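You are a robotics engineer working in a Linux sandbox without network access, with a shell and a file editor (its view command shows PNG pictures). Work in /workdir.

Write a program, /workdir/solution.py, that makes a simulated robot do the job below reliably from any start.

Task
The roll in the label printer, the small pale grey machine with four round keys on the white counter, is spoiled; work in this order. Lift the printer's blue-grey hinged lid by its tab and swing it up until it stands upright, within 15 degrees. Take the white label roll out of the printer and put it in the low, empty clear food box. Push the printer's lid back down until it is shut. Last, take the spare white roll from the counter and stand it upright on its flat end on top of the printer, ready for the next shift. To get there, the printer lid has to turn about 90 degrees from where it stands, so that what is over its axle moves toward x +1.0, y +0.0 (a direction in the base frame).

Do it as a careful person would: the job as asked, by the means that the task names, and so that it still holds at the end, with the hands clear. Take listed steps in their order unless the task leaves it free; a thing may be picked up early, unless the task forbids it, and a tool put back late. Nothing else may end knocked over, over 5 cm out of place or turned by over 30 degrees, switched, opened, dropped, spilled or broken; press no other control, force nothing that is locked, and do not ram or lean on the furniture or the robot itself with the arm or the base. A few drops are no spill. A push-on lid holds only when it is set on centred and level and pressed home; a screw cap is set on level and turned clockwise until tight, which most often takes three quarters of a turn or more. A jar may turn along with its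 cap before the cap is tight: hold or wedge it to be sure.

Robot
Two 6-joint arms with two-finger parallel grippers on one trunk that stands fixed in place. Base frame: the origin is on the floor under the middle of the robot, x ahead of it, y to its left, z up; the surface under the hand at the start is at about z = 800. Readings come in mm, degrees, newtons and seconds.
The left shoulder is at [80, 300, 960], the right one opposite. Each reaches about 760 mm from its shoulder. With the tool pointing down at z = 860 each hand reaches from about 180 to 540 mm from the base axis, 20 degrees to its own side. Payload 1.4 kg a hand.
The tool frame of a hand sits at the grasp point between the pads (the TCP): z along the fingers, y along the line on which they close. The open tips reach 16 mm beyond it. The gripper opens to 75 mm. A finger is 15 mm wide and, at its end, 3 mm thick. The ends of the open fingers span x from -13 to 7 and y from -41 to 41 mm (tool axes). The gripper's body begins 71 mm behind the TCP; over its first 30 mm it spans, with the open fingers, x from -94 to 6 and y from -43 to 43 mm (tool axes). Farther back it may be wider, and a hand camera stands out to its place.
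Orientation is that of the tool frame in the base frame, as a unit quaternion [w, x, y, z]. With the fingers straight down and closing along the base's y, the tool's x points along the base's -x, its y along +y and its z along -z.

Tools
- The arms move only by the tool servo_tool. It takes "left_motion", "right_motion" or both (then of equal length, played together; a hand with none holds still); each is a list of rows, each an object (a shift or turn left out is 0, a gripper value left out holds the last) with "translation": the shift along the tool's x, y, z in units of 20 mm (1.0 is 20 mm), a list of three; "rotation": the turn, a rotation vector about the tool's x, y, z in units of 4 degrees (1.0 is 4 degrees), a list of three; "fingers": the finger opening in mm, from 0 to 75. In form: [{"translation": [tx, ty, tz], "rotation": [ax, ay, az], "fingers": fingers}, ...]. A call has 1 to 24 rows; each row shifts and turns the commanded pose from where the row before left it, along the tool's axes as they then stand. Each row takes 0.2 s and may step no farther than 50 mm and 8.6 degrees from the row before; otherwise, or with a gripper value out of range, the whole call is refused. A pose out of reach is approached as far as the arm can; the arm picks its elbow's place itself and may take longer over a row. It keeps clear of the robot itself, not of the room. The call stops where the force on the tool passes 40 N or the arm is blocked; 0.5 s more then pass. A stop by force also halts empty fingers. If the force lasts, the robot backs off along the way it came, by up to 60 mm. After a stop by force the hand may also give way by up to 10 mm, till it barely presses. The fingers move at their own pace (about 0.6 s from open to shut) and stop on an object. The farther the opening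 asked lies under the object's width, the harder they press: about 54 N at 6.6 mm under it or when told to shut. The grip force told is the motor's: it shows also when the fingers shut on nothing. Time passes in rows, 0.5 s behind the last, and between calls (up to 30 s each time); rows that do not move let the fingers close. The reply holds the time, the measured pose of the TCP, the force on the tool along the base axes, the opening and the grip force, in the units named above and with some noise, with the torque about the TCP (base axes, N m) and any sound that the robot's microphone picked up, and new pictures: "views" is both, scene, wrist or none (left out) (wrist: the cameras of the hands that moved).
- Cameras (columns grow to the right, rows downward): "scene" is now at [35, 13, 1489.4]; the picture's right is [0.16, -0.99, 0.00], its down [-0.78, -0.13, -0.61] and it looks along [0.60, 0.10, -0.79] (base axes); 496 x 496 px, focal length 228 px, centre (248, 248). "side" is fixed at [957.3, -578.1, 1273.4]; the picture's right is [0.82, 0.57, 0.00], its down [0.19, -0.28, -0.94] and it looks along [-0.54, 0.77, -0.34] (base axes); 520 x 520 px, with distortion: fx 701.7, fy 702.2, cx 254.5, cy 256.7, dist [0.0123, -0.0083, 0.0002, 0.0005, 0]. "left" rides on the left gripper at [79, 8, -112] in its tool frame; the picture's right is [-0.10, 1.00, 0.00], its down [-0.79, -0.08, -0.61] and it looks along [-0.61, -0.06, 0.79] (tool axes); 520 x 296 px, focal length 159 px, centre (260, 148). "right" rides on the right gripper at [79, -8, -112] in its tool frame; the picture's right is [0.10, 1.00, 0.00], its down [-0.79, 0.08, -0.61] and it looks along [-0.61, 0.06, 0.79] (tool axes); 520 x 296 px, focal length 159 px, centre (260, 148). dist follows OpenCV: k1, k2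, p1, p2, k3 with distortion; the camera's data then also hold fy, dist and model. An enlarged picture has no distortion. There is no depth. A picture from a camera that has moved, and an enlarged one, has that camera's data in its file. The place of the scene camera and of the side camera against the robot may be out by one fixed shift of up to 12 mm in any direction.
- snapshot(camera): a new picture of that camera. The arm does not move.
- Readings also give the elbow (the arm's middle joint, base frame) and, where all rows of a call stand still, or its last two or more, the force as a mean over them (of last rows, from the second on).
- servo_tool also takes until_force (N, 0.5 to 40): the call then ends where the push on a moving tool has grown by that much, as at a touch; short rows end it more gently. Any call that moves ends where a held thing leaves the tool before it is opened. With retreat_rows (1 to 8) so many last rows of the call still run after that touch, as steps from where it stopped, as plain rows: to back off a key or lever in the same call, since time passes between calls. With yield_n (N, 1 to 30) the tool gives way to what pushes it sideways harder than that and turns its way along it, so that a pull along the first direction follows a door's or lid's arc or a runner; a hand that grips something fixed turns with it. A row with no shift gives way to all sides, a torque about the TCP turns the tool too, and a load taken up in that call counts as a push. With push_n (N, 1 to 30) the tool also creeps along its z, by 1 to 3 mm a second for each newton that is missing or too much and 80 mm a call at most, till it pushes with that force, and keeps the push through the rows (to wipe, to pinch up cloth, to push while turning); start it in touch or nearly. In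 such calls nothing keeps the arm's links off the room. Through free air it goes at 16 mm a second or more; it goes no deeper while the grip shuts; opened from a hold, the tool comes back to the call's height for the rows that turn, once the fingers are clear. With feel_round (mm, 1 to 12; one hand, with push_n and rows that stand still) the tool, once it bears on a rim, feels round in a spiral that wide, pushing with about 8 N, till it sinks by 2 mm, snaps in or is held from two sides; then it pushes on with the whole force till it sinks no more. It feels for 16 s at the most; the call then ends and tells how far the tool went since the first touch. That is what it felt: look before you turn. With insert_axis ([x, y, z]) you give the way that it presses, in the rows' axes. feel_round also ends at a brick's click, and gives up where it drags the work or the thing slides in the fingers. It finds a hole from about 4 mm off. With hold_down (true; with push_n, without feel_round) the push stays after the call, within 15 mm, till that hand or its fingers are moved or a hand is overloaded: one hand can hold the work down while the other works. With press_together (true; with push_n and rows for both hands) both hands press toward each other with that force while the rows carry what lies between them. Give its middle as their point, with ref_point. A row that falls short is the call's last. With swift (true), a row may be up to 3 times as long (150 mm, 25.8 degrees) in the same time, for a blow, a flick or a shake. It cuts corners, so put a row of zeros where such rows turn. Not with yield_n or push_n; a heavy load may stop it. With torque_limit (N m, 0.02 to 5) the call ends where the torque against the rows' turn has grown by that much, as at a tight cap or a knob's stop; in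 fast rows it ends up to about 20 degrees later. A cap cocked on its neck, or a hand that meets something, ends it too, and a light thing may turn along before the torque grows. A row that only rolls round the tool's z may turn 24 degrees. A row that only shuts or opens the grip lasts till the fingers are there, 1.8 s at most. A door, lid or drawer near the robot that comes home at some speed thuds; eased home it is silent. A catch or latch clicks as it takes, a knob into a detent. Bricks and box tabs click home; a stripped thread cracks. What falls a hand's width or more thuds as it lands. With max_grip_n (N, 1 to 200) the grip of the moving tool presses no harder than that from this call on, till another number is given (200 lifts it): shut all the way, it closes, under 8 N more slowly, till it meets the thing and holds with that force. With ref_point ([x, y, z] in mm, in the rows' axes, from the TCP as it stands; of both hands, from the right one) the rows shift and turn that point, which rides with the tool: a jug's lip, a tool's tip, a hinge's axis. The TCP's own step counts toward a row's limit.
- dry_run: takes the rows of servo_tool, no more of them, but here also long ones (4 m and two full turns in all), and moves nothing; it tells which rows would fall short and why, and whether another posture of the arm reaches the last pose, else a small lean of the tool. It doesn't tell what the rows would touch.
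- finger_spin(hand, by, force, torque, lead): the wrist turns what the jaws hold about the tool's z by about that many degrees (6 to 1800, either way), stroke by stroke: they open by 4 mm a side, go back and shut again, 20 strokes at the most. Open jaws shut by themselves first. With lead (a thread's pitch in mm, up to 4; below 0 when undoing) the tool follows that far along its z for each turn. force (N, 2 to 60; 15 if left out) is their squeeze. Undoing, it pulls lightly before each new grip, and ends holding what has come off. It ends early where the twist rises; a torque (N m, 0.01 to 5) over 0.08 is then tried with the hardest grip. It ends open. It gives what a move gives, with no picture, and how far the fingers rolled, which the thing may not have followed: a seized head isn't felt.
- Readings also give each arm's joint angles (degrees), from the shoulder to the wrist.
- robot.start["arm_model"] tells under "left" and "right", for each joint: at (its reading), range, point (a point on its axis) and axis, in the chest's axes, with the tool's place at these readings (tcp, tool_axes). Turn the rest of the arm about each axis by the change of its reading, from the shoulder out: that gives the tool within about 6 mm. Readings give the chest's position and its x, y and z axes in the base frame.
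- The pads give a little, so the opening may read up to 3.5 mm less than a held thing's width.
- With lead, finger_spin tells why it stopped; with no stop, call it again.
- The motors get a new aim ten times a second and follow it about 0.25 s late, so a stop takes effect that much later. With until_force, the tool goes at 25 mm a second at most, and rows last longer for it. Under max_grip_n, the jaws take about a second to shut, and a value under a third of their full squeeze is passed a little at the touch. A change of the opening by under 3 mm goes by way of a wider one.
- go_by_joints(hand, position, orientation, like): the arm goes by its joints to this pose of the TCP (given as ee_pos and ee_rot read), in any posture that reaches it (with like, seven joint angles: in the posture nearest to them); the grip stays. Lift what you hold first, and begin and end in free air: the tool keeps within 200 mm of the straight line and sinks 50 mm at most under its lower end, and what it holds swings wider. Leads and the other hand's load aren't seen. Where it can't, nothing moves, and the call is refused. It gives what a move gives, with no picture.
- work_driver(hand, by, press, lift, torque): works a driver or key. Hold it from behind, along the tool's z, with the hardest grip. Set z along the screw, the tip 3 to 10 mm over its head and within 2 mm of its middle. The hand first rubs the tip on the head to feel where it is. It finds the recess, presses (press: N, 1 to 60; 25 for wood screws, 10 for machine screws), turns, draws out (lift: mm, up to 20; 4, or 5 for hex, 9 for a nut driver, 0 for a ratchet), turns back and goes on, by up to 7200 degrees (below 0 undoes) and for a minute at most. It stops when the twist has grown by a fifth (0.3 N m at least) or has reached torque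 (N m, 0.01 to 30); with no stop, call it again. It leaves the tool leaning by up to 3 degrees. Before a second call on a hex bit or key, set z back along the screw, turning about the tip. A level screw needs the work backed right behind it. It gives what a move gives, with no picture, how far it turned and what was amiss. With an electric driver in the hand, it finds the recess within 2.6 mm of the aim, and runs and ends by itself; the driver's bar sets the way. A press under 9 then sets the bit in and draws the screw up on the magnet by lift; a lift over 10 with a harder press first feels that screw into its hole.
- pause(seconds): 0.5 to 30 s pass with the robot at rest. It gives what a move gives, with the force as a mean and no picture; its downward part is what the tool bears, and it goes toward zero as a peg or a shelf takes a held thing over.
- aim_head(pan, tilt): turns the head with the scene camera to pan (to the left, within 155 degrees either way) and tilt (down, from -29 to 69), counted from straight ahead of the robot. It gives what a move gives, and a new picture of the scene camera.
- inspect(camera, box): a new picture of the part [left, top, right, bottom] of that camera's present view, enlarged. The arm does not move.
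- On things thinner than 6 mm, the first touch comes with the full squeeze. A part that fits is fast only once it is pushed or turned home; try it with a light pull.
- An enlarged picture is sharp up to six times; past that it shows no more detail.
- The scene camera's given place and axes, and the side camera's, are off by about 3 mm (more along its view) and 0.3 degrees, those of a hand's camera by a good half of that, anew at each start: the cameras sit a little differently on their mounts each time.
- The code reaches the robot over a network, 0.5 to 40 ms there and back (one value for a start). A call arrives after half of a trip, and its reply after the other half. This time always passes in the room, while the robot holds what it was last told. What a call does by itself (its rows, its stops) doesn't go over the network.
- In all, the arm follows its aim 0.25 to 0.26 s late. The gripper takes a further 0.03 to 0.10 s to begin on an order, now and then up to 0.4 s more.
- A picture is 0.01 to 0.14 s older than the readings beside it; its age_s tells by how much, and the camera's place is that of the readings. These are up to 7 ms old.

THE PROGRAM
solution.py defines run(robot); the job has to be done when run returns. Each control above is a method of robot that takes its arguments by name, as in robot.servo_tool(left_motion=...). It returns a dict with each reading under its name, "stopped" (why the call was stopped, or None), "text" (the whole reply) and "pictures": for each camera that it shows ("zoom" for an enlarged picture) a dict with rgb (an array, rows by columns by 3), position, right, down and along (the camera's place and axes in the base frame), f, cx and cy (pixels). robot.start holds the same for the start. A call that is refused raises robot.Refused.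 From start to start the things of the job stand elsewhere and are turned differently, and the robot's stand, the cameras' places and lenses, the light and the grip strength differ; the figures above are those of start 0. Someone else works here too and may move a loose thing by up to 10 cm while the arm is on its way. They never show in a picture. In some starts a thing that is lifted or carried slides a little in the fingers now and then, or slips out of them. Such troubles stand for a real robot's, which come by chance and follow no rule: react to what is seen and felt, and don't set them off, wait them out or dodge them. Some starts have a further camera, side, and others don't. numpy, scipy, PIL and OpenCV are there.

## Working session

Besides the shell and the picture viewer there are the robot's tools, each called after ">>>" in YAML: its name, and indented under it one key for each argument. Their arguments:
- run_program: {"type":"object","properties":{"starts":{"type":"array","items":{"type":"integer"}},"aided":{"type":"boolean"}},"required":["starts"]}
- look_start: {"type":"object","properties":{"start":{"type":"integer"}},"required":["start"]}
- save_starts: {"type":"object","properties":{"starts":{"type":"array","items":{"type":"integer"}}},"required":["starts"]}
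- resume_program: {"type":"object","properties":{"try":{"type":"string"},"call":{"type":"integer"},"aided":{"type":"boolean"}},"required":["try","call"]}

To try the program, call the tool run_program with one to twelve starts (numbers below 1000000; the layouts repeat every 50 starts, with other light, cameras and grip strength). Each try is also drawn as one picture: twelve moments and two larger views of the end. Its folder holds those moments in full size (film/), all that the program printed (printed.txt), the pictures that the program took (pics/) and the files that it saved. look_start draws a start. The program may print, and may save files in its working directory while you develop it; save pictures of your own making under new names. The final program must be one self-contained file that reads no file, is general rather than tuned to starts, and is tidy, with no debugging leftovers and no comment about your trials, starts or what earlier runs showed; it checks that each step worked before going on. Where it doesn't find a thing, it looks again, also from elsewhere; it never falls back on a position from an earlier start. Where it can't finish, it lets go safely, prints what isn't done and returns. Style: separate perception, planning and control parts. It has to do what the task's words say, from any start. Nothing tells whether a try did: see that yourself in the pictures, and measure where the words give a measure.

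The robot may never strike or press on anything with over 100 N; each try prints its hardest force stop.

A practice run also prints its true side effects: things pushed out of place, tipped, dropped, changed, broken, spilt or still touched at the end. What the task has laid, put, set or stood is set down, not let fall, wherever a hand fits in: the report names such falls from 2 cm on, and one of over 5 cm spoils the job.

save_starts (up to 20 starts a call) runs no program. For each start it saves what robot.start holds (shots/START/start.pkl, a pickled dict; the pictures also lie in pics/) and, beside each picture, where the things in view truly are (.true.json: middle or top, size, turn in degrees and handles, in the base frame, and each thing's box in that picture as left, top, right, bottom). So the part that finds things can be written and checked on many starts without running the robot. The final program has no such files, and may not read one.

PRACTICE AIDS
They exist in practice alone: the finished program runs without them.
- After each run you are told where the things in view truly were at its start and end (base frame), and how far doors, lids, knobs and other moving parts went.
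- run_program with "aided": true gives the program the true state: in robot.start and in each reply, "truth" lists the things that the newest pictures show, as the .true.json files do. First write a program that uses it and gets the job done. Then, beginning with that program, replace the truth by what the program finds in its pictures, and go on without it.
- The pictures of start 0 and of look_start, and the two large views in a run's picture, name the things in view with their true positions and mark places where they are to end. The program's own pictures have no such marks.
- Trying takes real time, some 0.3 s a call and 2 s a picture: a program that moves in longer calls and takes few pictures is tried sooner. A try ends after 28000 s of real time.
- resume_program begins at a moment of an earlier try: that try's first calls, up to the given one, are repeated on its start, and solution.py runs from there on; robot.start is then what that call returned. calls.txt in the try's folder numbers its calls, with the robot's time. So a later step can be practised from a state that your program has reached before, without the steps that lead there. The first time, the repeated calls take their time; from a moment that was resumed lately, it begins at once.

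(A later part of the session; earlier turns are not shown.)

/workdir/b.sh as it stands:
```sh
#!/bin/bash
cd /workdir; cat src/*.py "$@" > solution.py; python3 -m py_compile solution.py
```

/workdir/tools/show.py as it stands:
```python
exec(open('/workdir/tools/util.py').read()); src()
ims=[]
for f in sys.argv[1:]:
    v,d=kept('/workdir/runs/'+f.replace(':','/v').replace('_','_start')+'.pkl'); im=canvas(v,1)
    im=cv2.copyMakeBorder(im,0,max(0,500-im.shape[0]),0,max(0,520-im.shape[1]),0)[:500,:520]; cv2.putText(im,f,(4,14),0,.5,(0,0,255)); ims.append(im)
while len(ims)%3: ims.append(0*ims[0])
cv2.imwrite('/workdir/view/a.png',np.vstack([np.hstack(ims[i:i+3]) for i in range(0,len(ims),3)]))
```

View /workdir/runs/025_start349/film.png

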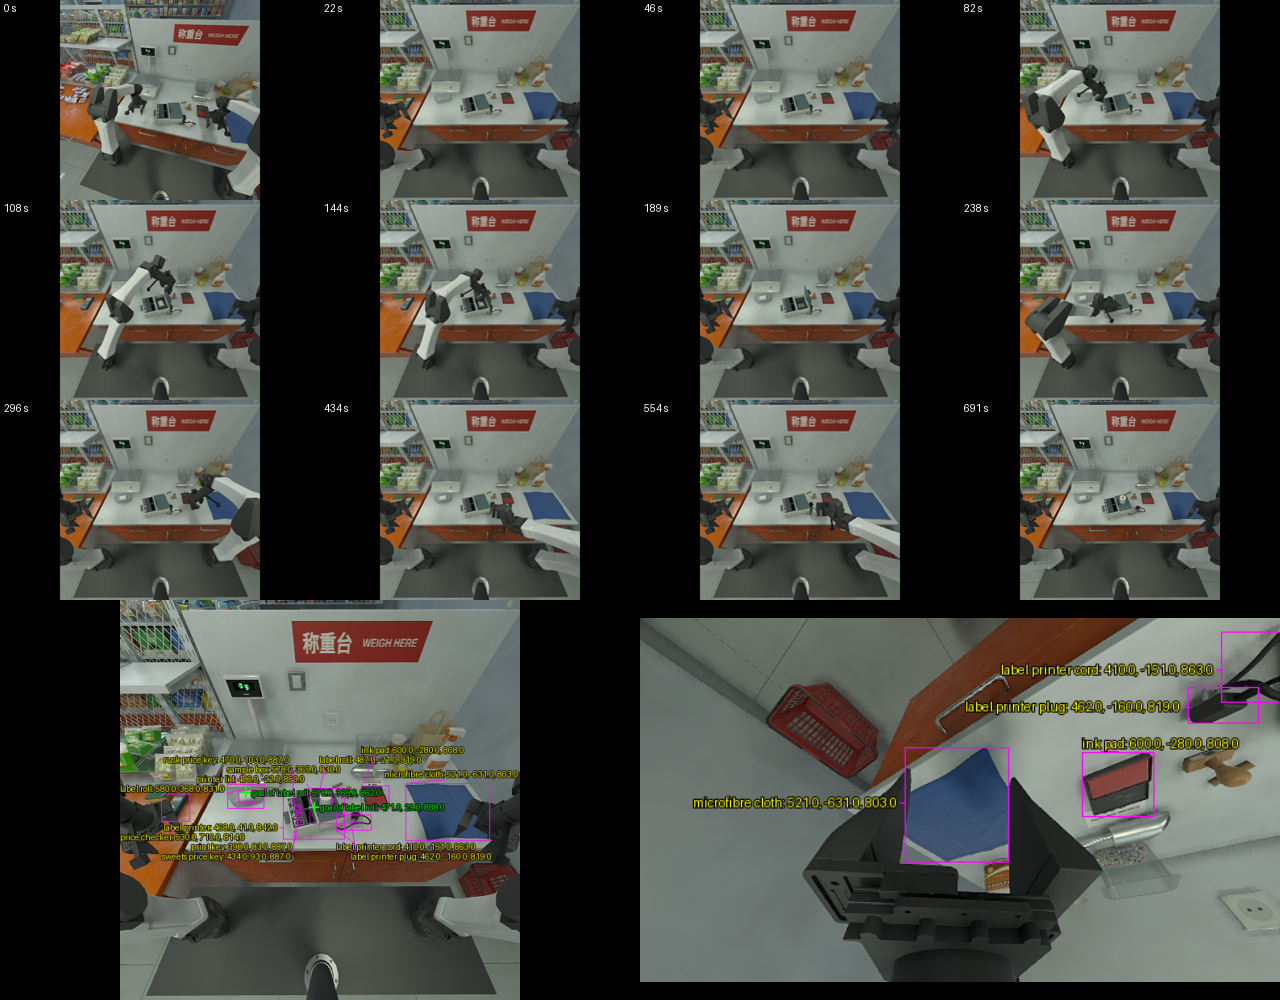

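```bash
cd /workdir; python3 tools/show.py 025_349:145 025_349:149 025_349:152 025_349:155 025_349:218 025_349:266; for r in runs/*_start49 runs/*_start99 runs/*_start149; do echo $r; grep -E "plan_disentangle|grip [lr] at|TROUBLE" $r/log.txt 2>/dev/null | sed -E 's/ +/ /g' | cut -c1-200 | tail -8; done
```

```text
runs/016_start49
runs/017_start49
runs/018_start49
 49 . grip l at [468.8 35.2 907.8] miss [-0.5 1.1 -1.7] trim [-1.2 -0.4 -8.2] F [-2. 2. 2.] w 50.0
 75 . grip l at [479.7 -7.6 865.6] miss [-0.5 -1. 4.1] trim [ -1.2 -1.2 -10. ] F [-3. 2. 4.] w 57.8
 81 TROUBLE in put_in_box the left arm was stopped: stopped in row 21 (left hand): the held thing left the tool; the commanded pose is now the measured one
106 . grip l at [359.8 458.4 832.2] miss [-1.2 1.4 -1.7] trim [-3.2 0.5 -3.7] F [0. 0. 2.] w 58.0
197 plan_disentangle 606pts right P[ 414.6 -138.3 829.1]/0.0 -> plan(right strain 0.54 cost 4.73 [ 33. 16. 2.5 -67.2 90. 74.4 -2.3 4.1 89.9 -0.7 -14.9 0.1]) hold([ 3.6 0. 14.8]) [25.8s]
197 plan_disentangle 606pts left P[ 414.6 -138.3 829.1]/0.0 -> plan(left strain 0.61 cost 7.61 [ 49.6 8.1 2.6 -31.6 23.9 8. -0.6 -13.7 66.4 -0.3 -15.4 0.1]) hold([1.5 0. 7.2]) [23.2s]
212 . grip r at [ 411.8 -143.6 841.1] miss [-0.6 -1.2 -2.4] trim [-3.6 1.6 -3.4] F [ 0. -1. 1.] w 53.8
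runs/019_start49
 50 . grip l at [469. 34.7 906.7] miss [-0.1 0.5 -2.3] trim [-0.3 -1.2 -4.9] F [-1. 1. 1.] w 50.0
 77 . grip l at [482.5 -4.3 866.4] miss [ 1.8 -0.4 4.2] trim [-1.4 -0.9 -9.9] F [-1. 1. 4.] w 57.8
161 plan_disentangle 590pts right P[ 413.2 -137.3 831.5]/0.0 -> plan(right strain 0.79 cost 6.85 [ 28. 24. -2.9 11. 8.8 9. -3.5 -18.6 -53.5 -1. 7.8 1. ]) hold([10.9 0. 19.8]) [22.5s]
161 plan_disentangle 590pts left P[ 413.2 -137.3 831.5]/0.0 -> plan(left strain 0.74 cost 8.71 [ 31.4 24. -5.9 -53.2 3.3 8. -7.9 -11.4 77. -0.5 -17.9 0.8]) hold([14.5 0. 17.4]) [21.6s]
178 . grip r at [ 412.8 -139. 853.7] miss [ 1.9 -0.9 -0.3] trim [ 6.1 6.8 -1. ] F [-4. -4. 1.] w 54.0
runs/019_start99
 49 . grip l at [477. 33.4 906.3] miss [-0.2 -0.5 -3.1] trim [-1.3 -1. -5.7] F [-1. 1. -0.] w 50.0
 72 . grip l at [487.3 -6.4 865.5] miss [-0.5 -0.7 4.2] trim [ -1. -1.1 -10. ] F [-2. 3. 3.] w 57.8
157 plan_disentangle 470pts right P[ 422. -138.3 828.5]/0.0 -> plan(right strain 0.85 cost 7.54 [ 29.1 24. -5.1 14.1 10.8 23.3 -3.9 -2.2 -52.5 -0.9 4.5 1.4]) hold([13.1 0. 18.5]) [18.1s]
157 plan_disentangle 470pts left P[ 422. -138.3 828.5]/0.0 -> plan(left strain 0.71 cost 9.26 [ 33.7 24. -5.3 -55.7 -2.1 9. -3.6 -10. 55.3 -0.4 -16.5 1. ]) hold([14.7 0. 17. ]) [17.5s]
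172 . grip r at [ 428.3 -139.3 850.3] miss [ 3.9 -0.3 -0.7] trim [ 5.1 9.3 -0.4] F [-0. -2. 1.] w 53.3
runs/*_start149
```

View /workdir/view/a.png

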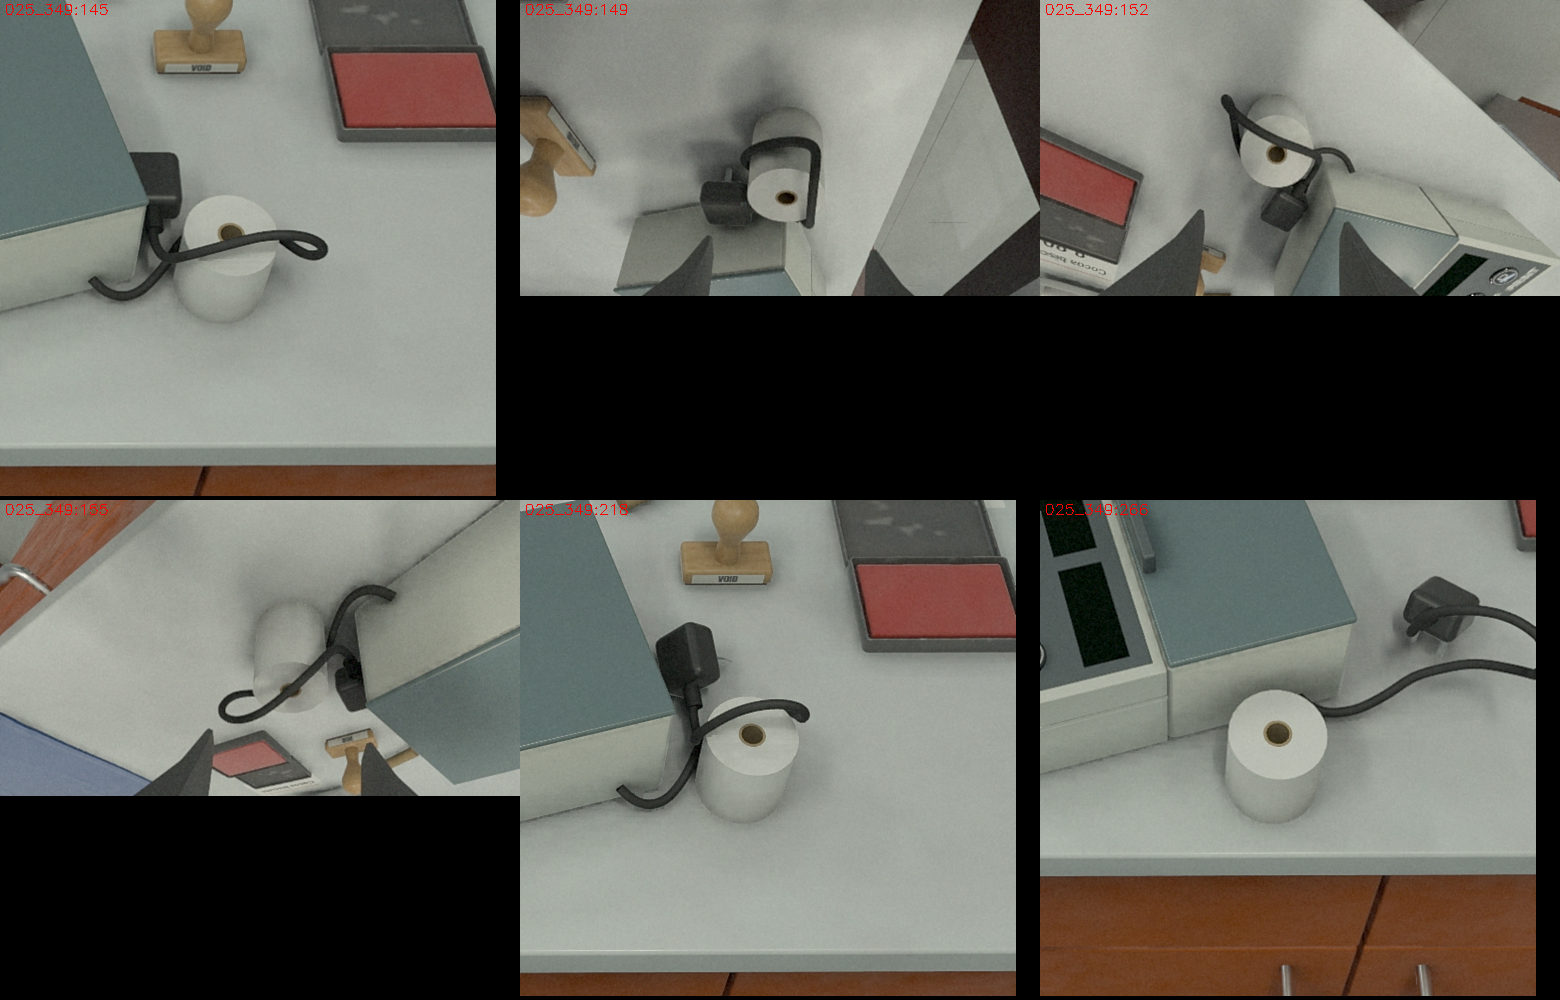

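```bash
cd /workdir; cat src/00_head.py; sed -n 175,300p src/30_plan.py
```

```text
"""Change the roll of a label printer with two arms.

Parts: geometry and kinematics, perception, planning, control, and the job itself.
Lengths are in mm and angles in degrees. The world frame is the base frame as the scene
camera sees it; each arm is calibrated into that frame by looking at the printer's key panel.
"""
import copy
import math
from collections import namedtuple
from functools import partial

import cv2
import numpy as np
from scipy.optimize import least_squares
from scipy.spatial.transform import Rotation


class Trouble(Exception):
    """A step could not be done."""


# ======================================================================================
# Geometry
# ======================================================================================

X, Y, Z = np.eye(3)
SIDES = {"left": 1, "right": -1}


def vec(*values):
    return np.array(values, float)


def points_of(x, y, z):
    return np.stack(np.broadcast_arrays(x, y, z), -1).astype(float)


def unit(v):
    return v / (np.linalg.norm(v, axis=-1, keepdims=True) + 1e-12)


def turn(rotvec):
    """Rotation matrices from rotation vectors in degrees."""
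    rotvec = np.asarray(rotvec, float)
    flat = Rotation.from_rotvec(rotvec.reshape(-1, 3), degrees=True).as_matrix()
    return flat.reshape(rotvec.shape[:-1] + (3, 3))


def about(axis, angle):
    """Rotation matrices about one axis, for an array of angles."""
    angle, cross = np.radians(angle)[..., None, None], np.cross(np.eye(3), axis)
    return np.eye(3) + np.sin(angle) * cross + (1 - np.cos(angle)) * (cross @ cross)


def facing(axis, toward):
    """Axes with z along the axis and x as near as can be to a direction."""
    y = unit(np.cross(axis, toward))
    return np.stack(np.broadcast_arrays(np.cross(y, axis), y, axis), -1)


def rotvec_of(R):
    return Rotation.from_matrix(R).as_rotvec(degrees=True)


def apply(R, v):
    return np.einsum("...ij,...j->...i", R, v)


def bearing(v):
    return np.degrees(np.arctan2(v[..., 1], v[..., 0]))


class Pose(namedtuple("Pose", "p R")):
    """A rigid frame, or an array of frames."""

    def __mul__(self, other):
        return Pose(self.at(other.p), self.R @ other.R)

    def inverse(self):
        back = np.swapaxes(self.R, -1, -2)
        return Pose(-apply(back, self.p), back)

    def at(self, point):
        return self.p + apply(self.R, point)

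    def local(self, point):
        return self.inverse().at(point)

    def carry(self, points):
        """A list of points placed by every frame of the array."""
        return self.p[..., None, :] + points @ np.swapaxes(self.R, -1, -2)

    def shifted(self, shift):
        return Pose(self.p + shift, self.R)

    def pick(self, index):
        return Pose(self.p[index], self.R[index])

    def toward(self, other, share):
        return Pose(self.p + (other.p - self.p) * share,
                    self.R @ turn(rotvec_of(self.R.T @ other.R) * share))

    def gap(self, other):
        """Distance and angle to another frame."""
        return np.linalg.norm(other.p - self.p), np.linalg.norm(rotvec_of(self.R.T @ other.R))


WORLD = Pose(np.zeros(3), np.eye(3))


def stack(poses):
    return Pose(np.array([q.p for q in poses]), np.array([q.R for q in poses]))


def unstack(poses):
    return [Pose(p, R) for p, R in zip(*poses)]


def standing(x, y, z, heading=0.0):
    """Upright frames."""
    x, y, z, heading = np.broadcast_arrays(x, y, z, heading)
    return Pose(points_of(x, y, z), about(Z, heading))


def levelled(pose):
    return standing(*pose.p, bearing(pose.R[:, 0]))


def tool_axes(heading, tilt, roll=0.0):
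    """The tool pointing down, then tilted toward the heading, then rolled about itself."""
    return about(Z, heading) @ about(-Y, tilt) @ np.diag([-1.0, 1.0, -1.0]) @ about(Z, roll)


# ======================================================================================
# Kinematics
# ======================================================================================

UPPER_ARM, FOREARM, FOREARM_BEND, WRIST_LINK = 264.0, 252.2, math.radians(13.76), 74.0
SHOULDER_OFFSET, HAND_LENGTH, HAND_OFFSET = 20.0, 166.4, 44.0
JOINT_LOW = vec(-148, -88, 2, -88, 2, -118)
JOINT_HIGH = vec(173, 118, 175, 88, 178, 118)
LEAST_ELBOW = 19.0


def arm_foot(side):
    return vec(60, 300 * SIDES[side], 960)


def arm_plane(azimuth):
    """The normal of the arm's plane, and the direction in it at an angle from straight up."""
    out = np.stack([np.cos(azimuth), np.sin(azimuth), 0 * azimuth], -1)
    return np.cross(Z, out), lambda a: np.sin(a)[..., None] * out + np.cos(a)[..., None] * Z


def skeleton(side, joints):
    """Shoulder, elbow, wrist pitch and wrist yaw points, and the tool's pose."""
    sign, q = SIDES[side], np.moveaxis(np.radians(joints), -1, 0)
    normal, along = arm_plane(-sign * q[0])
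    pitch = q[1] + q[2] + q[3]
    shoulder = arm_foot(side) + SHOULDER_OFFSET * along(0 * pitch + math.pi / 2)
    elbow = shoulder + UPPER_ARM * along(q[1])
    wrist = elbow + FOREARM * along(q[1] + q[2] - FOREARM_BEND)
    hand = wrist + WRIST_LINK * along(pitch)
    yaw, roll = (sign * (q[4] - math.pi / 2))[..., None], (-sign * q[5])[..., None]
    z, under = np.cos(yaw) * along(pitch) + np.sin(yaw) * normal, along(pitch + math.pi / 2)
    x = np.cos(roll) * under + np.sin(roll) * np.cross(z, under)
    tool = Pose(hand + HAND_LENGTH * z + HAND_OFFSET * x, np.stack([x, np.cross(z, x), z], -1))
    return np.stack([shoulder, elbow, wrist, hand], -2), tool


def forward(side, joints):
    return skeleton(side, joints)[1]


def inverse(side, tool):
    """Joint angles for tool poses, and how many mm the arm could still stretch."""
    sign, x, z = SIDES[side], tool.R[..., :, 0], tool.R[..., :, 2]
    hand = tool.p - HAND_LENGTH * z - HAND_OFFSET * x - arm_foot(side)
    azimuth = np.arctan2(hand[..., 1], hand[..., 0])
    normal, along = arm_plane(azimuth)
    outward = (z * along(0 * azimuth + math.pi / 2)).sum(-1)
    pitch = (np.arctan2(outward, z[..., 2]) + math.pi / 4) % (2 * math.pi) - math.pi / 4
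    out = np.hypot(hand[..., 0], hand[..., 1]) - SHOULDER_OFFSET - WRIST_LINK * np.sin(pitch)
    up = hand[..., 2] - WRIST_LINK * np.cos(pitch)
    span = np.hypot(out, up)
    bend = np.arccos(np.clip((span ** 2 - UPPER_ARM ** 2 - FOREARM ** 2) / (2 * UPPER_ARM * FOREARM), -1, 1))
    lean = np.arctan2(out, up) - np.arctan2(FOREARM * np.sin(bend), UPPER_ARM + FOREARM * np.cos(bend))
    under = along(pitch + math.pi / 2)
    roll = np.arctan2((x * np.cross(z, under)).sum(-1), (x * under).sum(-1))
    yaw = math.pi / 2 + sign * np.arcsin(np.clip((z * normal).sum(-1), -1, 1))
    elbow = bend + FOREARM_BEND
    joints = np.stack([-sign * azimuth, lean, elbow, pitch - lean - elbow, yaw, -sign * roll], -1)
    return np.degrees(joints), UPPER_ARM + FOREARM - span


def within_reach(side, tool):
    """The pose itself, or one near it that the arm can take."""
    joints = inverse(side, tool)[0]
    lack = max(0.0, LEAST_ELBOW - joints[2])
    return forward(side, np.clip(joints + lack * vec(0, -0.5, 1, -0.5, 0, 0), JOINT_LOW, JOINT_HIGH))


class ArmModel:
    """Maps an arm's readings to the world: joint offsets, a shift, and sag at the shoulder."""

    PRIOR_MEAN = vec(0, 0, 0, 0, 0, 0, 0, 0, 0, 0.7)
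    PRIOR_SPREAD = vec(0.7, 0.7, 1.0, 2.5, 2.0, 2.5, 14, 14, 8, 0.4)

    def __init__(self, side):
        self.side, self.errors, self.sightings = side, self.PRIOR_MEAN.copy(), []

    @staticmethod
    def _offsets(joints, errors):
        links = np.cumsum(np.radians(joints[..., 1:4]), -1) - vec(0, FOREARM_BEND, 0)
        load = np.sin(links) @ vec(0.45, 0.35, 0.2)
        return errors[:6] + (errors[9] * load)[..., None] * vec(0, 1, 0, 0, 0, 0)

    def pose(self, joints, errors=None):
        errors = self.errors if errors is None else errors
        return forward(self.side, joints + self._offsets(joints, errors)).shifted(errors[6:9])

    def joints(self, tool):
        """Joint readings that put the tool at world poses, and the stretch left."""
        joints, spare = inverse(self.side, tool.shifted(-self.errors[6:9]))
        return joints - self._offsets(joints, self.errors), spare

    def freedom(self, tool):
        """How far the poses are from the arm's limits, in degrees or mm; negative beyond them."""
        joints, spare = self.joints(tool)
        inside = np.minimum(joints - JOINT_LOW, JOINT_HIGH - joints).min(-1)
        return np.minimum(inside, spare * 0.5 - 1)

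    def to_world(self, reading):
        return self.pose(inverse(self.side, reading)[0])

    def to_reading(self, tool):
        return forward(self.side, self.joints(tool)[0])

    def learn(self, reading, in_tool, in_world, covariance):
        """Refit to one more sighting of a landmark, known in the world and seen from the tool."""
        weight = np.linalg.inv(np.linalg.cholesky(covariance + np.diag([0.6] * 3 + [0.25] * 3) ** 2))
        self.sightings.append((inverse(self.side, reading)[0], in_tool, in_world, weight))
        fit = least_squares(self._misfit, self.errors, loss="soft_l1", f_scale=2.0, x_scale=self.PRIOR_SPREAD)
        self.errors = fit.x

    def _misfit(self, errors):
        parts = [(errors - self.PRIOR_MEAN) / self.PRIOR_SPREAD]
        for joints, in_tool, in_world, weight in self.sightings:
            off = in_world.inverse() * self.pose(joints, errors) * in_tool
            parts.append(weight @ np.concatenate([off.p, rotvec_of(off.R)]))
        return np.concatenate(parts)


def holding(point, axes, in_tool=np.zeros(3)):
    """Tool poses with these axes that bring a point of the tool to a place."""
    place = point - apply(axes, in_tool)
    return Pose(place, np.broadcast_to(axes, place.shape + (3,)))


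def drawn_back(pose, shift, shares=(1.0, 0.6, 0.3, 0.12, 0.0)):
    """A straight line that ends at the pose."""
    return holding(pose.p + shift * np.array(shares)[:, None], pose.R)


# ---- Getting about ----

def parking_pose(side):
    """Beside the counter's working area, out of the scene camera's way."""
    return Pose(vec(240, 450 * SIDES[side], 1010), tool_axes(40.0 * SIDES[side], 10.0))


def waiting_pose(side, chart):
    """Out of the scene camera's way too, but over the counter, for a hand that holds something."""
    return Pose(vec(chart.edge + 80, 410 * SIDES[side], 950), tool_axes(18.0 * SIDES[side], 32.0))


def plan_transit(model, start, goal, opening, around, held=None):
    """A path by the joints, bowed as much as it takes. The second leg has the poses in between."""
    first, last = model.joints(stack([start, goal]))[0]
    shares = np.linspace(0, 1, 6 + int(max(abs(last - first).max() / 7, start.gap(goal)[0] / 30)))[1:-1]
    wary = [solid._replace(comfort=max(solid.comfort, 22)) for solid in around]

    def propose(bulge, *detour):
        hump = np.sin(math.pi * shares) ** bulge
        path = model.pose(first + (last - first) * shares[:, None] + hump[..., None] * np.stack(detour, -1))
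        sagged = path.shifted(-min(25, start.gap(goal)[0] / 8) * hump[..., None] * Z)
        return [Leg(sagged, opening, wary, held), Leg(path, opening, [])], [], sum((d / 110) ** 2 for d in detour)

    return search(model, propose, [(0.5, 1.5), (-20, 20), (-40, 15)] + [(-35, 35)] * 4, guess=(1, 0, 0, 0, 0, 0, 0))


def plan_look(model, target, axes, around):
    """A pose with nearly these axes from which the hand camera looks down on a target."""
    wary = [solid._replace(comfort=45) for solid in around]

    def propose(x, y, z, *twist):
        pose = holding(target, turn(np.stack(twist, -1)) @ axes, points_of(x, y, z))
        steepness = unit(pose.at(HAND_CAMERA) - target)[..., 2]
        penalty = ((x - 10) / 70) ** 2 + (y / 60) ** 2 + ((z - 115) / 120) ** 2 + sum((t / 90) ** 2 for t in twist)
        return [Leg(pose, OPEN, wary)], [lack(steepness - 0.3, 0.4)], penalty

    return search(model, propose, [(-20, 45), (-50, 50), (70, 220)] + [(-50, 50)] * 3)


# ---- The lid ----

TAB_PINCH, TAB_IN_TOOL = vec(TAB_X - 1, 0, 15), vec(2, 0, 7.5)
PRESS_GAP = 5.0


def plan_lift(model, printer, around):
    """Pinch the tab by its ends and let it pivot between the pads. Legs: approach, swing."""
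    shares = np.linspace(0, 1, 9)

    def propose(first_tilt, middle_tilt, last_tilt, angle):
        angles = angle * shares
        tilts = (1 - shares) ** 2 * first_tilt + 2 * shares * (1 - shares) * middle_tilt + shares ** 2 * last_tilt
        swing = holding(lid_frame(printer, angles).at(TAB_PINCH), printer.R @ tool_axes(0.0, tilts), TAB_IN_TOOL)
        first = swing.pick((slice(None), [0]))
        approach = drawn_back(first, -45 * first.R[..., 2], (1.0, 0.5, 0.2))
        fixed = around + printer_solids(printer)
        legs = [Leg(approach, OPEN, fixed + lid_solids(printer, 0.0, 5)),
                Leg(swing, 2 * TAB_HALF_WIDTH, fixed + lid_solids(printer, angles, 1.5)[:1])]
        return legs, [], (UPRIGHT - angle) / 40 + ((first_tilt - 30) / 80) ** 2 + ((last_tilt - first_tilt) / 120) ** 2

    return search(model, propose, [(5, 58), (5, 70), (5, 80), (30, UPRIGHT)])


def droop(in_lid, opening):
    """How many degrees the lid sinks until it lies on the lower finger."""
    finger = FINGER_POINTS + opening[..., None, None] / 2 * Y
    x, y, z = np.moveaxis(in_lid.carry(np.concatenate([finger, finger * vec(1, -1, 1)], -2)), -1, 0)
    under = (z < 0) & (x > -LID_LENGTH) & (abs(y) < HALF_WIDTH)
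    return np.where(under, np.degrees(np.arctan2(LID_UNDER - z, -x)), 30).min(-1)


def plan_cage(model, printer, start, goal, around, at_start=()):
    """Take the lid's edge loosely between the fingers and swing it toward an angle.
    Legs: approach, swing, and the retreat in reverse. The first value is the fingers' opening."""
    shares, toward = np.linspace(0, 1, 7), -SIDES[model.side]

    def propose(opening, angle, radius, across, offset, *axes):
        angles = start + (angle - start) * shares
        lid = lid_frame(printer, angles)
        R = tool_axes(*(a + (b - a) * shares for a, b in zip(axes[:3], axes[3:])))
        swing = holding(lid.at(points_of(-radius, across, offset)), R)
        in_lid = lid.inverse() * swing
        tips = [in_lid.at(points_of(0, sign * opening / 2, 11)) for sign in (1, -1)]
        inset = np.minimum(*(np.minimum(HALF_WIDTH - abs(t[..., 1]), LID_LENGTH + t[..., 0]) for t in tips))
        straddle = np.minimum(np.maximum(tips[0][..., 2], tips[1][..., 2]), -np.minimum(tips[0][..., 2], tips[1][..., 2]))
        outward = -apply(lid.R, unit(in_lid.R[..., 2] * vec(1, 1, 0)))
        ways = [drawn_back(swing.pick((slice(None), [k])), 55 * outward[:, [k]], (1.0, 0.6, 0.3, 0.0)) for k in (0, -1)]
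        fixed = around + printer_solids(printer)
        legs = [Leg(ways[0], opening, fixed + lid_solids(printer, start, 9) + list(at_start)),
                Leg(swing, opening, fixed + lid_solids(printer, angles, 5)),
                Leg(ways[1], opening, fixed + lid_solids(printer, angle, 5))]
        miss = angle - droop(in_lid.pick((slice(None), [-1])), opening) - goal
        penalty = abs(miss) / (10 if goal > start else 30) + (opening / 90) ** 2 + (1 - radius / LID_LENGTH) ** 2
        return legs, [lack(inset - 4, 9), lack(straddle, 4)], penalty

    axes = [sorted((-25 * toward, 100 * toward)), (5, 100), (-115, 115)]
    return search(model, propose, [(24, 50), (goal, min(goal + 40, 104)), (55, 104), (-80, 80), (-12, 10)] + 2 * axes)


def plan_press(model, printer, around):
    """The shut fingertips come down on the lid beside its tab. The leg ends just above it."""
    def propose(x, y, heading, tilt):
        point = lid_frame(printer, 0.0).at(points_of(x, y, LID_TOP + PRESS_GAP))
        pose = holding(point, tool_axes(heading, tilt), vec(6.5, 0, 14))
        solids = around + printer_solids(printer) + lid_solids(printer, 0.0, 12)[1:]
        penalty = ((x + 96) / 40) ** 2 + ((abs(y) - 52) / 50) ** 2 + ((tilt - 25) / 90) ** 2
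        return [Leg(drawn_back(pose, 50 * Z), 0.0, solids)], [], penalty

    return search(model, propose, [(-100, -70), (-72, 72), (-90, 90), (10, 62)])
```

```bash
cd /workdir; cat src/21_shapes.py; ./b.sh; python3 - <<'E'
import ast,re,collections
s=open('solution.py').read(); t=ast.parse(s)
words=collections.Counter(re.findall(r'[A-Za-z_]\w*',s))
defs=set()
for n in ast.walk(t):
    if isinstance(n,(ast.FunctionDef,ast.ClassDef)): defs.add(n.name)
    if isinstance(n,ast.Name) and isinstance(n.ctx,ast.Store): defs.add(n.id)
    if isinstance(n,ast.alias): defs.add((n.asname or n.name).split('.')[0])
    if isinstance(n,ast.Attribute) and isinstance(n.ctx,ast.Store): defs.add(n.attr)
print('once:',[d for d in defs if words[d]==1])
for f in ast.walk(t):
    if isinstance(f,ast.FunctionDef):
        loads={n.id for n in ast.walk(f) if isinstance(n,ast.Name) and isinstance(n.ctx,ast.Load)}
        st={n.id for n in ast.walk(f) if isinstance(n,ast.Name) and isinstance(n.ctx,ast.Store)}|{a.arg for a in f.args.args}
        u=st-loads-{'_','self'}
        if u: print(f.name,'unused',u)
print('long',[(i+1,len(l)) for i,l in enumerate(s.split('\n')) if len(l)>120])
E
```

```text
# ---- Pale things on a pale counter: matching outlines to the directions of edges ----

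# Points and tangents of a thing's edges, how much each counts, and rows of points on its faces
# along which the shade is even.
Outline = namedtuple("Outline", "points tangents weights faces")
Match = namedtuple("Match", "pose score")
SURE, LIKELY = 0.72, 0.53           # scores that end a search
EXPECTED, KNOWN = 0.42, 0.3         # scores that will do where the thing should be, or is known to be


def disc(radius):
    return cv2.getStructuringElement(cv2.MORPH_ELLIPSE, (2 * round(radius) + 1,) * 2)


def without_cords(view, scale):
    """The view with long, thin, dark things masked."""
    tone = cv2.GaussianBlur(np.log(view.grey + 8), (0, 0), 0.7)
    grooves = (cv2.morphologyEx(tone, cv2.MORPH_BLACKHAT, disc(8 * scale)) > 0.5) & (view.hidden == 0)
    _, labels, boxes, _ = cv2.connectedComponentsWithStats(np.uint8(grooves))
    long = np.hypot(boxes[:, 2], boxes[:, 3]) > 38 * scale
    masked = copy.copy(view)
    masked.hidden = view.hidden | cv2.dilate(np.uint8(grooves & long[labels]), disc(scale + 1))
    return masked


class Matcher:
    """Scores outlines against one view. Paper may be so much darker (as a logarithm) than the pale things."""

    def __init__(self, view, scale, darkest=0.6):
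        self.view, self.scale, self.fields = view, scale, {}
        gy, gx = np.gradient(view.smooth(max(1.0, 0.9 * scale), 100 * np.log(view.grey + 25)))
        power = gx ** 2 + gy ** 2
        floor = max(5 * np.nanpercentile(power, 30), (0.35 / scale) ** 2)
        self.directions = np.nan_to_num(np.dstack([gx ** 2 - gy ** 2, 2 * gx * gy]) / (power + floor)[..., None])
        self.directions *= np.nan_to_num(power / (power + 12 * floor) + 0.5)[..., None] / 1.2
        self.unseen = np.where(np.isfinite(power), 0, np.nan).astype(np.float32)
        colour = np.log(cv2.GaussianBlur(view.rgb, (0, 0), 1.5 * scale) + 8)
        pale = (view.grey > np.percentile(view.grey, 60)) & (np.ptp(colour, axis=2) < 0.45)
        colour -= np.median(colour[pale] if pale.any() else colour.reshape(-1, 3), 0)
        self.teal = np.clip((colour[..., 1:].mean(2) - colour[..., 0]) / 0.13, 0, 1) + self.unseen
        self.tinted = np.clip(np.ptp(colour, axis=2) / 0.12 - 0.6, 0, 1) + self.unseen
        self.shade = -colour.mean(2) + self.unseen
        self.unlike_paper = np.maximum(self.tinted, np.clip((self.shade / darkest - 1) * 2, 0, 1))

    def field(self, blur):
        if blur not in self.fields:
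            spread = cv2.GaussianBlur(self.directions, (0, 0), blur * self.scale)
            self.fields[blur] = (spread * math.hypot(1, blur / 2.5) + self.unseen[..., None]).astype(np.float32)
        return self.fields[blur]

    def edge_score(self, outline, blur):
        pixels = self.view.project(outline.points)
        u, v = np.moveaxis(unit(self.view.project(outline.points + outline.tangents) - pixels), -1, 0)
        field = self.view.sample(self.field(blur), pixels)
        agreement = np.minimum(field[..., 0] * (v * v - u * u) - field[..., 1] * 2 * u * v, 1)
        seen = np.isfinite(agreement) * outline.weights
        return (np.nan_to_num(agreement) * seen).sum(-1) / np.maximum(seen.sum(-1), 0.75 * outline.weights.sum(-1))

    def mean_at(self, image, points, unseen=0.0):
        return np.nan_to_num(self.view.sample(image, self.view.project(points)), nan=unseen).mean(-1)

    def face_flaws(self, outline):
        """How coloured, dark or patchy the faces look."""
        if outline.faces is None:
            return 0.0
        shade = self.view.sample(self.shade, self.view.project(outline.faces))
        step = np.nan_to_num(abs(np.diff(shade))).max(-1, initial=0)
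        return (0.8 * self.mean_at(self.unlike_paper, outline.faces) + 0.5 * np.clip(step / 0.2 - 1.2, 0, 1)).mean(-1)

    def score(self, shape, poses, blur):
        scores = []
        for part in np.array_split(np.arange(len(poses.p)), len(poses.p) // 3000 + 1):
            outline = shape(poses.pick(part), self.view.camera.p)
            scores.append(self.edge_score(outline, blur) - self.face_flaws(outline))
        return np.concatenate(scores)

    def refine(self, shape, guess, spread):
        """The best pose near a guess; the spread is of shifts and turns along the world's axes."""
        random, spread = np.random.default_rng(0), np.asarray(spread, float) + 1e-3
        mean, extent = np.zeros(6), np.diag(spread)
        for blur in (3, 2, 1.2, 0.7, 0.7, 0.7):
            changes = mean + random.normal(size=(300, 6)) @ extent.T
            poses = Pose(guess.p + changes[:, :3], turn(changes[:, 3:]) @ guess.R)
            order = np.argsort(0.004 * ((changes / spread) ** 2).sum(1) - self.score(shape, poses, blur))
            best = changes[order[:20]]
            mean, extent = best.mean(0), np.linalg.cholesky(1.5 * np.cov(best.T) + np.diag(spread / 50) ** 2)
        pose = Pose(guess.p + mean[:3], turn(mean[3:]) @ guess.R)
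        return Match(pose, self.score(shape, stack([pose]), 0.7)[0])

    def find(self, shape, poses, spread, count=5):
        """The best separate matches among candidate poses, refined."""
        poses = poses.pick(np.isfinite(self.view.sample(self.unseen, self.view.project(poses.p))))
        scores, matches = self.score(shape, poses, 3) if len(poses.p) else np.zeros(0), []
        while len(matches) < count and np.isfinite(scores).any():
            best = poses.pick(np.argmax(scores))
            scores[np.linalg.norm(poses.p - best.p, axis=1) < 18] = -np.inf
            matches.append(self.refine(shape, best, spread))
        return sorted(matches, key=lambda match: -match.score)


def roll_outline(rolls, eye):
    """The rims, the sides and the core of rolls as seen from a point."""
    axis = rolls.R[..., 2] * np.sign(((eye - rolls.p) * rolls.R[..., 2]).sum(-1, keepdims=True))
    frames = Pose(rolls.p, facing(axis, eye - rolls.p))
    out, _, up = frames.local(eye).T[..., None]
    half, end = np.arccos(np.clip(ROLL_RADIUS / out, -1, 0.9)), ROLL_LENGTH / 2
    end_seen = np.clip((up - end) / np.hypot(out, up) / 0.25, 0, 1)
    shares, ring = np.linspace(-0.92, 0.92, 12), np.linspace(0, 2 * math.pi, 8, endpoint=False) + 0 * half

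    def arc(angles, radius, height, weight):
        cos, sin = np.cos(angles), np.sin(angles)
        return points_of(radius * cos, radius * sin, height), points_of(-sin, cos, 0), weight + 0 * cos

    parts = [arc(half * shares, ROLL_RADIUS, end, 1), arc(half * shares, ROLL_RADIUS, -end, 1),
             arc(math.pi + (math.pi - half) * shares, ROLL_RADIUS, end, end_seen),
             arc(ring, CORE_RADIUS, end, 1.5 * end_seen)]
    for sign in (1, -1):
        side = arc(sign * half + np.zeros(8), ROLL_RADIUS, np.linspace(-25, 25, 8), 1.5 * out / np.hypot(out, up))
        parts.append((side[0], Z + 0 * side[0], side[2]))
    points, tangents, weights = (np.concatenate(part, 1) for part in zip(*parts))
    faces = [arc(half * share + np.zeros(4), ROLL_RADIUS, vec(-21, -7, 7, 21), 1)[0] for share in (-0.6, -0.2, 0.2, 0.6)]
    faces.append(np.where(end_seen[..., None] > 0.99, arc(ring[:, 1::2], 18, end, 1)[0], faces[1]))
    return Outline(frames.carry(points), tangents @ np.swapaxes(frames.R, 1, 2), weights,
                   np.stack([frames.carry(row) for row in faces], 1))


def shaded_roll_outline(rolls, eye):
    """For a roll in the shade of the fingers, whose faces tell nothing."""
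    return roll_outline(rolls, eye)._replace(faces=None)


def rounded_rectangle(size, corner):
    """Points along a level outline, and the outward normals there."""
    x, y = size[:2] - corner
    quarter = ([(x, t * y, 0) for t in (0.25, 0.75)] + [(x, y, a) for a in (15, 45, 75)]
               + [(t * x, y, 90) for t in (0.1, 0.3, 0.5, 0.7, 0.9)])
    centres, normals = np.array(quarter) * vec(1, 1, 0), apply(about(Z, np.array(quarter)[:, 2]), X)
    mirrors = np.array([(1, 1, 1), (-1, 1, 1), (1, -1, 1), (-1, -1, 1)])[:, None]
    return ((centres + corner * normals + size[2] * Z) * mirrors).reshape(-1, 3), (normals * mirrors).reshape(-1, 3)


BOX_EDGES = [np.concatenate(part) for part in zip(rounded_rectangle(BOX_RIM - vec(0.7, 0.7, 2), BOX_CORNER + 2),
                                                  rounded_rectangle(BOX_FOOT, BOX_CORNER - 2))]
BOX_FACES = np.array([(x, y, z) for x in (-55, -20, 20, 55) for y in (-24, 24) for z in (2, 45)], float)


def box_outline(boxes, eye):
    """The rim, and the side of the foot that faces the eye. Long straight edges are common and count less."""
    points, normals = boxes.carry(BOX_EDGES[0]), BOX_EDGES[1] @ np.swapaxes(boxes.R, 1, 2)
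    faces_eye = np.clip((unit(eye - points) * normals).sum(-1) / 0.15, 0, 1)
    weights = np.where(BOX_EDGES[0][:, 2] > 30, 1.0, faces_eye) * (1 - 0.45 * BOX_EDGES[1][:, 1] ** 4)
    return Outline(points, np.cross(Z, normals), weights, boxes.carry(BOX_FACES)[:, :, None])


def grid_over(centre, reach, gap, headings=(0.0,)):
    """Columns of x, y and heading that cover a square."""
    steps = np.arange(-reach, reach + 1, gap)
    return [a.ravel() for a in np.meshgrid(centre[0] + steps, centre[1] + steps, headings)]


def find_box(view, centre, reach, possible):
    """Matches of the box around a point, among the poses that are possible."""
    x, y, heading = grid_over(centre, reach, 8, np.arange(0, 180, 7.5))
    boxes, matcher = standing(x, y, COUNTER, heading), Matcher(view, view.pixels_per_mm(centre))
    return matcher.find(box_outline, boxes.pick(possible(boxes)), (5, 5, 2, 0, 0, 5))


def fit_box(view, guess):
    return Matcher(view, view.pixels_per_mm(guess.p)).refine(box_outline, guess, (5, 5, 2, 0, 0, 3))


def find_rolls(view, centre, reach, possible):
    """Matches of rolls that stand or lie on the level of a point, among the poses that are possible."""
    scale = view.pixels_per_mm(centre)
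    matcher, matches = Matcher(without_cords(view, scale), scale), []
    for lying in (False, True):
        x, y, heading = grid_over(centre, reach, 6, np.arange(0, 180, 15.0) if lying else (0.0,))
        rolls = resting_rolls(x, y, centre[2], heading if lying else None)
        matches += matcher.find(roll_outline, rolls.pick(possible(rolls)), (4, 4, 2, 0, 0, 8 * lying), 4)
    return matches


def find_roll_in_bay(view, printer):
    """Matches of a roll in its dark cradle or, failing that, askew in the bay; the lower the likelier."""
    view.hide(printer.carry(FRONT_CORNERS))
    cradle = printer * CRADLE
    matcher = Matcher(view, view.pixels_per_mm(cradle.p), darkest=0.3)
    normals = apply(printer.R @ about(Y, np.arange(-50, 51, 10.0)), Z)
    normals = normals[normals @ unit(view.camera.p - cradle.p) > 0.5]
    crown = cradle.p + ROLL_RADIUS * normals[:, None] + np.linspace(-25, 25, 9)[:, None] * cradle.R[:, 2]
    if (matcher.mean_at(matcher.unlike_paper, crown.reshape(-1, 3)) < 0.22
            and matcher.refine(roll_outline, cradle, (3, 3, 3, 1, 1, 1)).pose.gap(cradle)[0] < 6):
        return [Match(cradle, 1.0)]
    random = np.random.default_rng(0)
    x, y = random.uniform((86, -52), (134, 52), (15000, 2)).T
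    rolls = rolls_in_bay(x, y, unit(random.normal(size=(len(x), 3)) * vec(0.6, 1, 0.6)))
    rolls = printer * rolls.pick(rolls.p[:, 2] < 0)
    return [Match(pose, score + 0.13 - (pose.p - cradle.p)[2] / 300)
            for pose, score in matcher.find(roll_outline, rolls, (2, 2, 2, 8, 8, 8))]


def fit_roll(view, guess, spread):
    scale = view.pixels_per_mm(guess.p)
    return Matcher(without_cords(view, scale), scale).refine(roll_outline, guess, spread)


def fit_held_roll(view, tool, guess):
    """A roll's frame in the tool. It can slide and pivot between the pads."""
    from_tool = copy.copy(view)
    from_tool.camera = tool.inverse() * view.camera
    matcher = Matcher(from_tool, from_tool.pixels_per_mm(guess.p))
    return matcher.refine(shaded_roll_outline, guess, (5, 1, 5, 1, 6, 1))


LID_EDGES = np.concatenate(
    [line_edges((-LID_LENGTH, -HALF_WIDTH, 0), (-LID_LENGTH, HALF_WIDTH, 0), -X, 6)]
    + [line_edges((-LID_LENGTH, sign * HALF_WIDTH, 0), (-20, sign * HALF_WIDTH, 0), sign * Y, 6) for sign in (1, -1)])
LID_FACE = np.array([(x, y, 0) for x in np.arange(-102, -10, 15) for y in np.arange(-75, 76, 25)], float)


def lid_angle(view, printer):
    """The lid's angle that best explains the edges and the blue-grey colour, and its score."""
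    angles = np.arange(-2, 108, 0.5)
    lids = lid_frame(printer, angles) * Pose((LID_UNDER + LID_TOP) / 2 * Z, np.eye(3))
    matcher = Matcher(view, view.pixels_per_mm(printer.at(HINGE)))
    outline = Outline(lids.carry(LID_EDGES[:, 0]), LID_EDGES[:, 1] @ np.swapaxes(lids.R, 1, 2),
                      np.ones(len(LID_EDGES)), lids.carry(LID_FACE))
    beyond = lids.carry(LID_EDGES[:, 0] + 9 * LID_EDGES[:, 2])
    scores = (matcher.edge_score(outline, 1.2) + matcher.mean_at(matcher.teal, outline.faces, 0.5)
              - 0.5 * matcher.mean_at(matcher.teal, beyond))
    return angles[np.argmax(scores)], scores.max()


class Chart:
    """Where the counter is bare, as the scene camera sees it."""

    CELL, ORIGIN = 4.0, vec(200, -640)

    def __init__(self, view, known):
        """Known things are lists of corner points; they are not clutter, but leave no room either."""
        self.x, self.y = np.meshgrid(self.ORIGIN[0] + self.CELL * np.arange(170), self.ORIGIN[1] + self.CELL * np.arange(320))
        pixels = view.project(points_of(self.x, self.y, COUNTER))
        bare = view.sample(Matcher(view, 0.4).unlike_paper, pixels) < 0.6
        for corners in known:
            view.hide(corners)
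        covered = view.sample(view.hidden.astype(np.float32), pixels) > 0
        cabinet = ((~bare & ~covered)[abs(self.y[:, 0]) < 350].mean(0) > 0.75) & (self.x[0] < 600)
        self.edge = self.x[0][cabinet].max(initial=self.ORIGIN[0]) + 8
        counter = self.x > self.edge
        self.clear = self.CELL * cv2.distanceTransform(np.uint8(bare | covered | ~counter), cv2.DIST_L2, 5)
        self.room = self.CELL * cv2.distanceTransform(np.uint8(bare & counter & ~covered), cv2.DIST_L2, 5)

    def to_clutter(self, x, y):
        row, column = ((v - origin) / self.CELL + 0.5 for v, origin in zip((y, x), self.ORIGIN[::-1]))
        rows, columns = self.clear.shape
        return self.clear[np.clip(row, 0, rows - 1).astype(int), np.clip(column, 0, columns - 1).astype(int)]


class Tangle:
    """Dark things, such as a cord, next to a roll: the space that no view has shown to be free of them."""

    REACH = 55.0

    def __init__(self, roll, *blinds):
        """Blinds are solids that nothing can be in or be seen through; the first is the roll's."""
        steps = np.arange(-90, 91, 2.5)
        points = foot_of(roll) + points_of(*np.meshgrid(steps, steps, steps[steps > 6])).reshape(-1, 3)
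        distances = np.array([blind.distance(points.T) for blind in blinds])
        self.roll, self.blinds = roll, blinds
        self.points = points[(distances[0] < self.REACH) & (distances.min(0) > 1.5)]
        self.votes = np.zeros(len(self.points), int)

    def carve(self, view):
        """Take in one more view, lined up with the others on the roll itself."""
        match, scale = fit_roll(view, self.roll, (6, 6, 3, 0, 0, 0)), view.pixels_per_mm(self.roll.p)
        if match.score < KNOWN:
            return
        view.camera = view.camera.shifted(self.roll.p - match.pose.p)
        dark = cv2.dilate(np.float32(Matcher(view, 0.6 * scale).shade > 0.72), disc(1.2 * scale))
        view.hide(self.roll.carry(ROLL_POINTS * vec(0.4, 0.4, 1))[2::3])
        seen = view.sample(np.where(view.hidden, np.float32(np.nan), dark), view.project(self.points))
        rays = self.points[:, :, None] + np.arange(0, 120, 6) * unit(view.camera.p - self.points)[:, :, None]
        in_sight = np.min([blind.distance(rays).min(-1) for blind in self.blinds], 0) > 0
        left = ~(in_sight & (seen < 0.5))
        self.points, self.votes = self.points[left], (self.votes + (in_sight & (seen >= 0.5)))[left]

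    def spots(self, votes, within=REACH):
        """Points, about 6 mm apart, that looked dark in so many views and lie so near the roll."""
        points = self.points[(self.votes >= votes) & (self.blinds[0].distance(self.points.T) < within)]
        cell = np.unique(points // 7, axis=0, return_inverse=True)[1].ravel()
        counts = np.bincount(cell)
        return np.stack([np.bincount(cell, column) / counts for column in points.T], -1)[counts > 2]


once: ['__mul__', 'run', 'on_level']
oddness unused {'flip'}
long [(700, 121), (820, 126), (898, 121), (1144, 122), (1483, 123), (1553, 122), (1565, 125), (1607, 121), (1805, 124), (1836, 121), (2007, 123), (2110, 122)]
```

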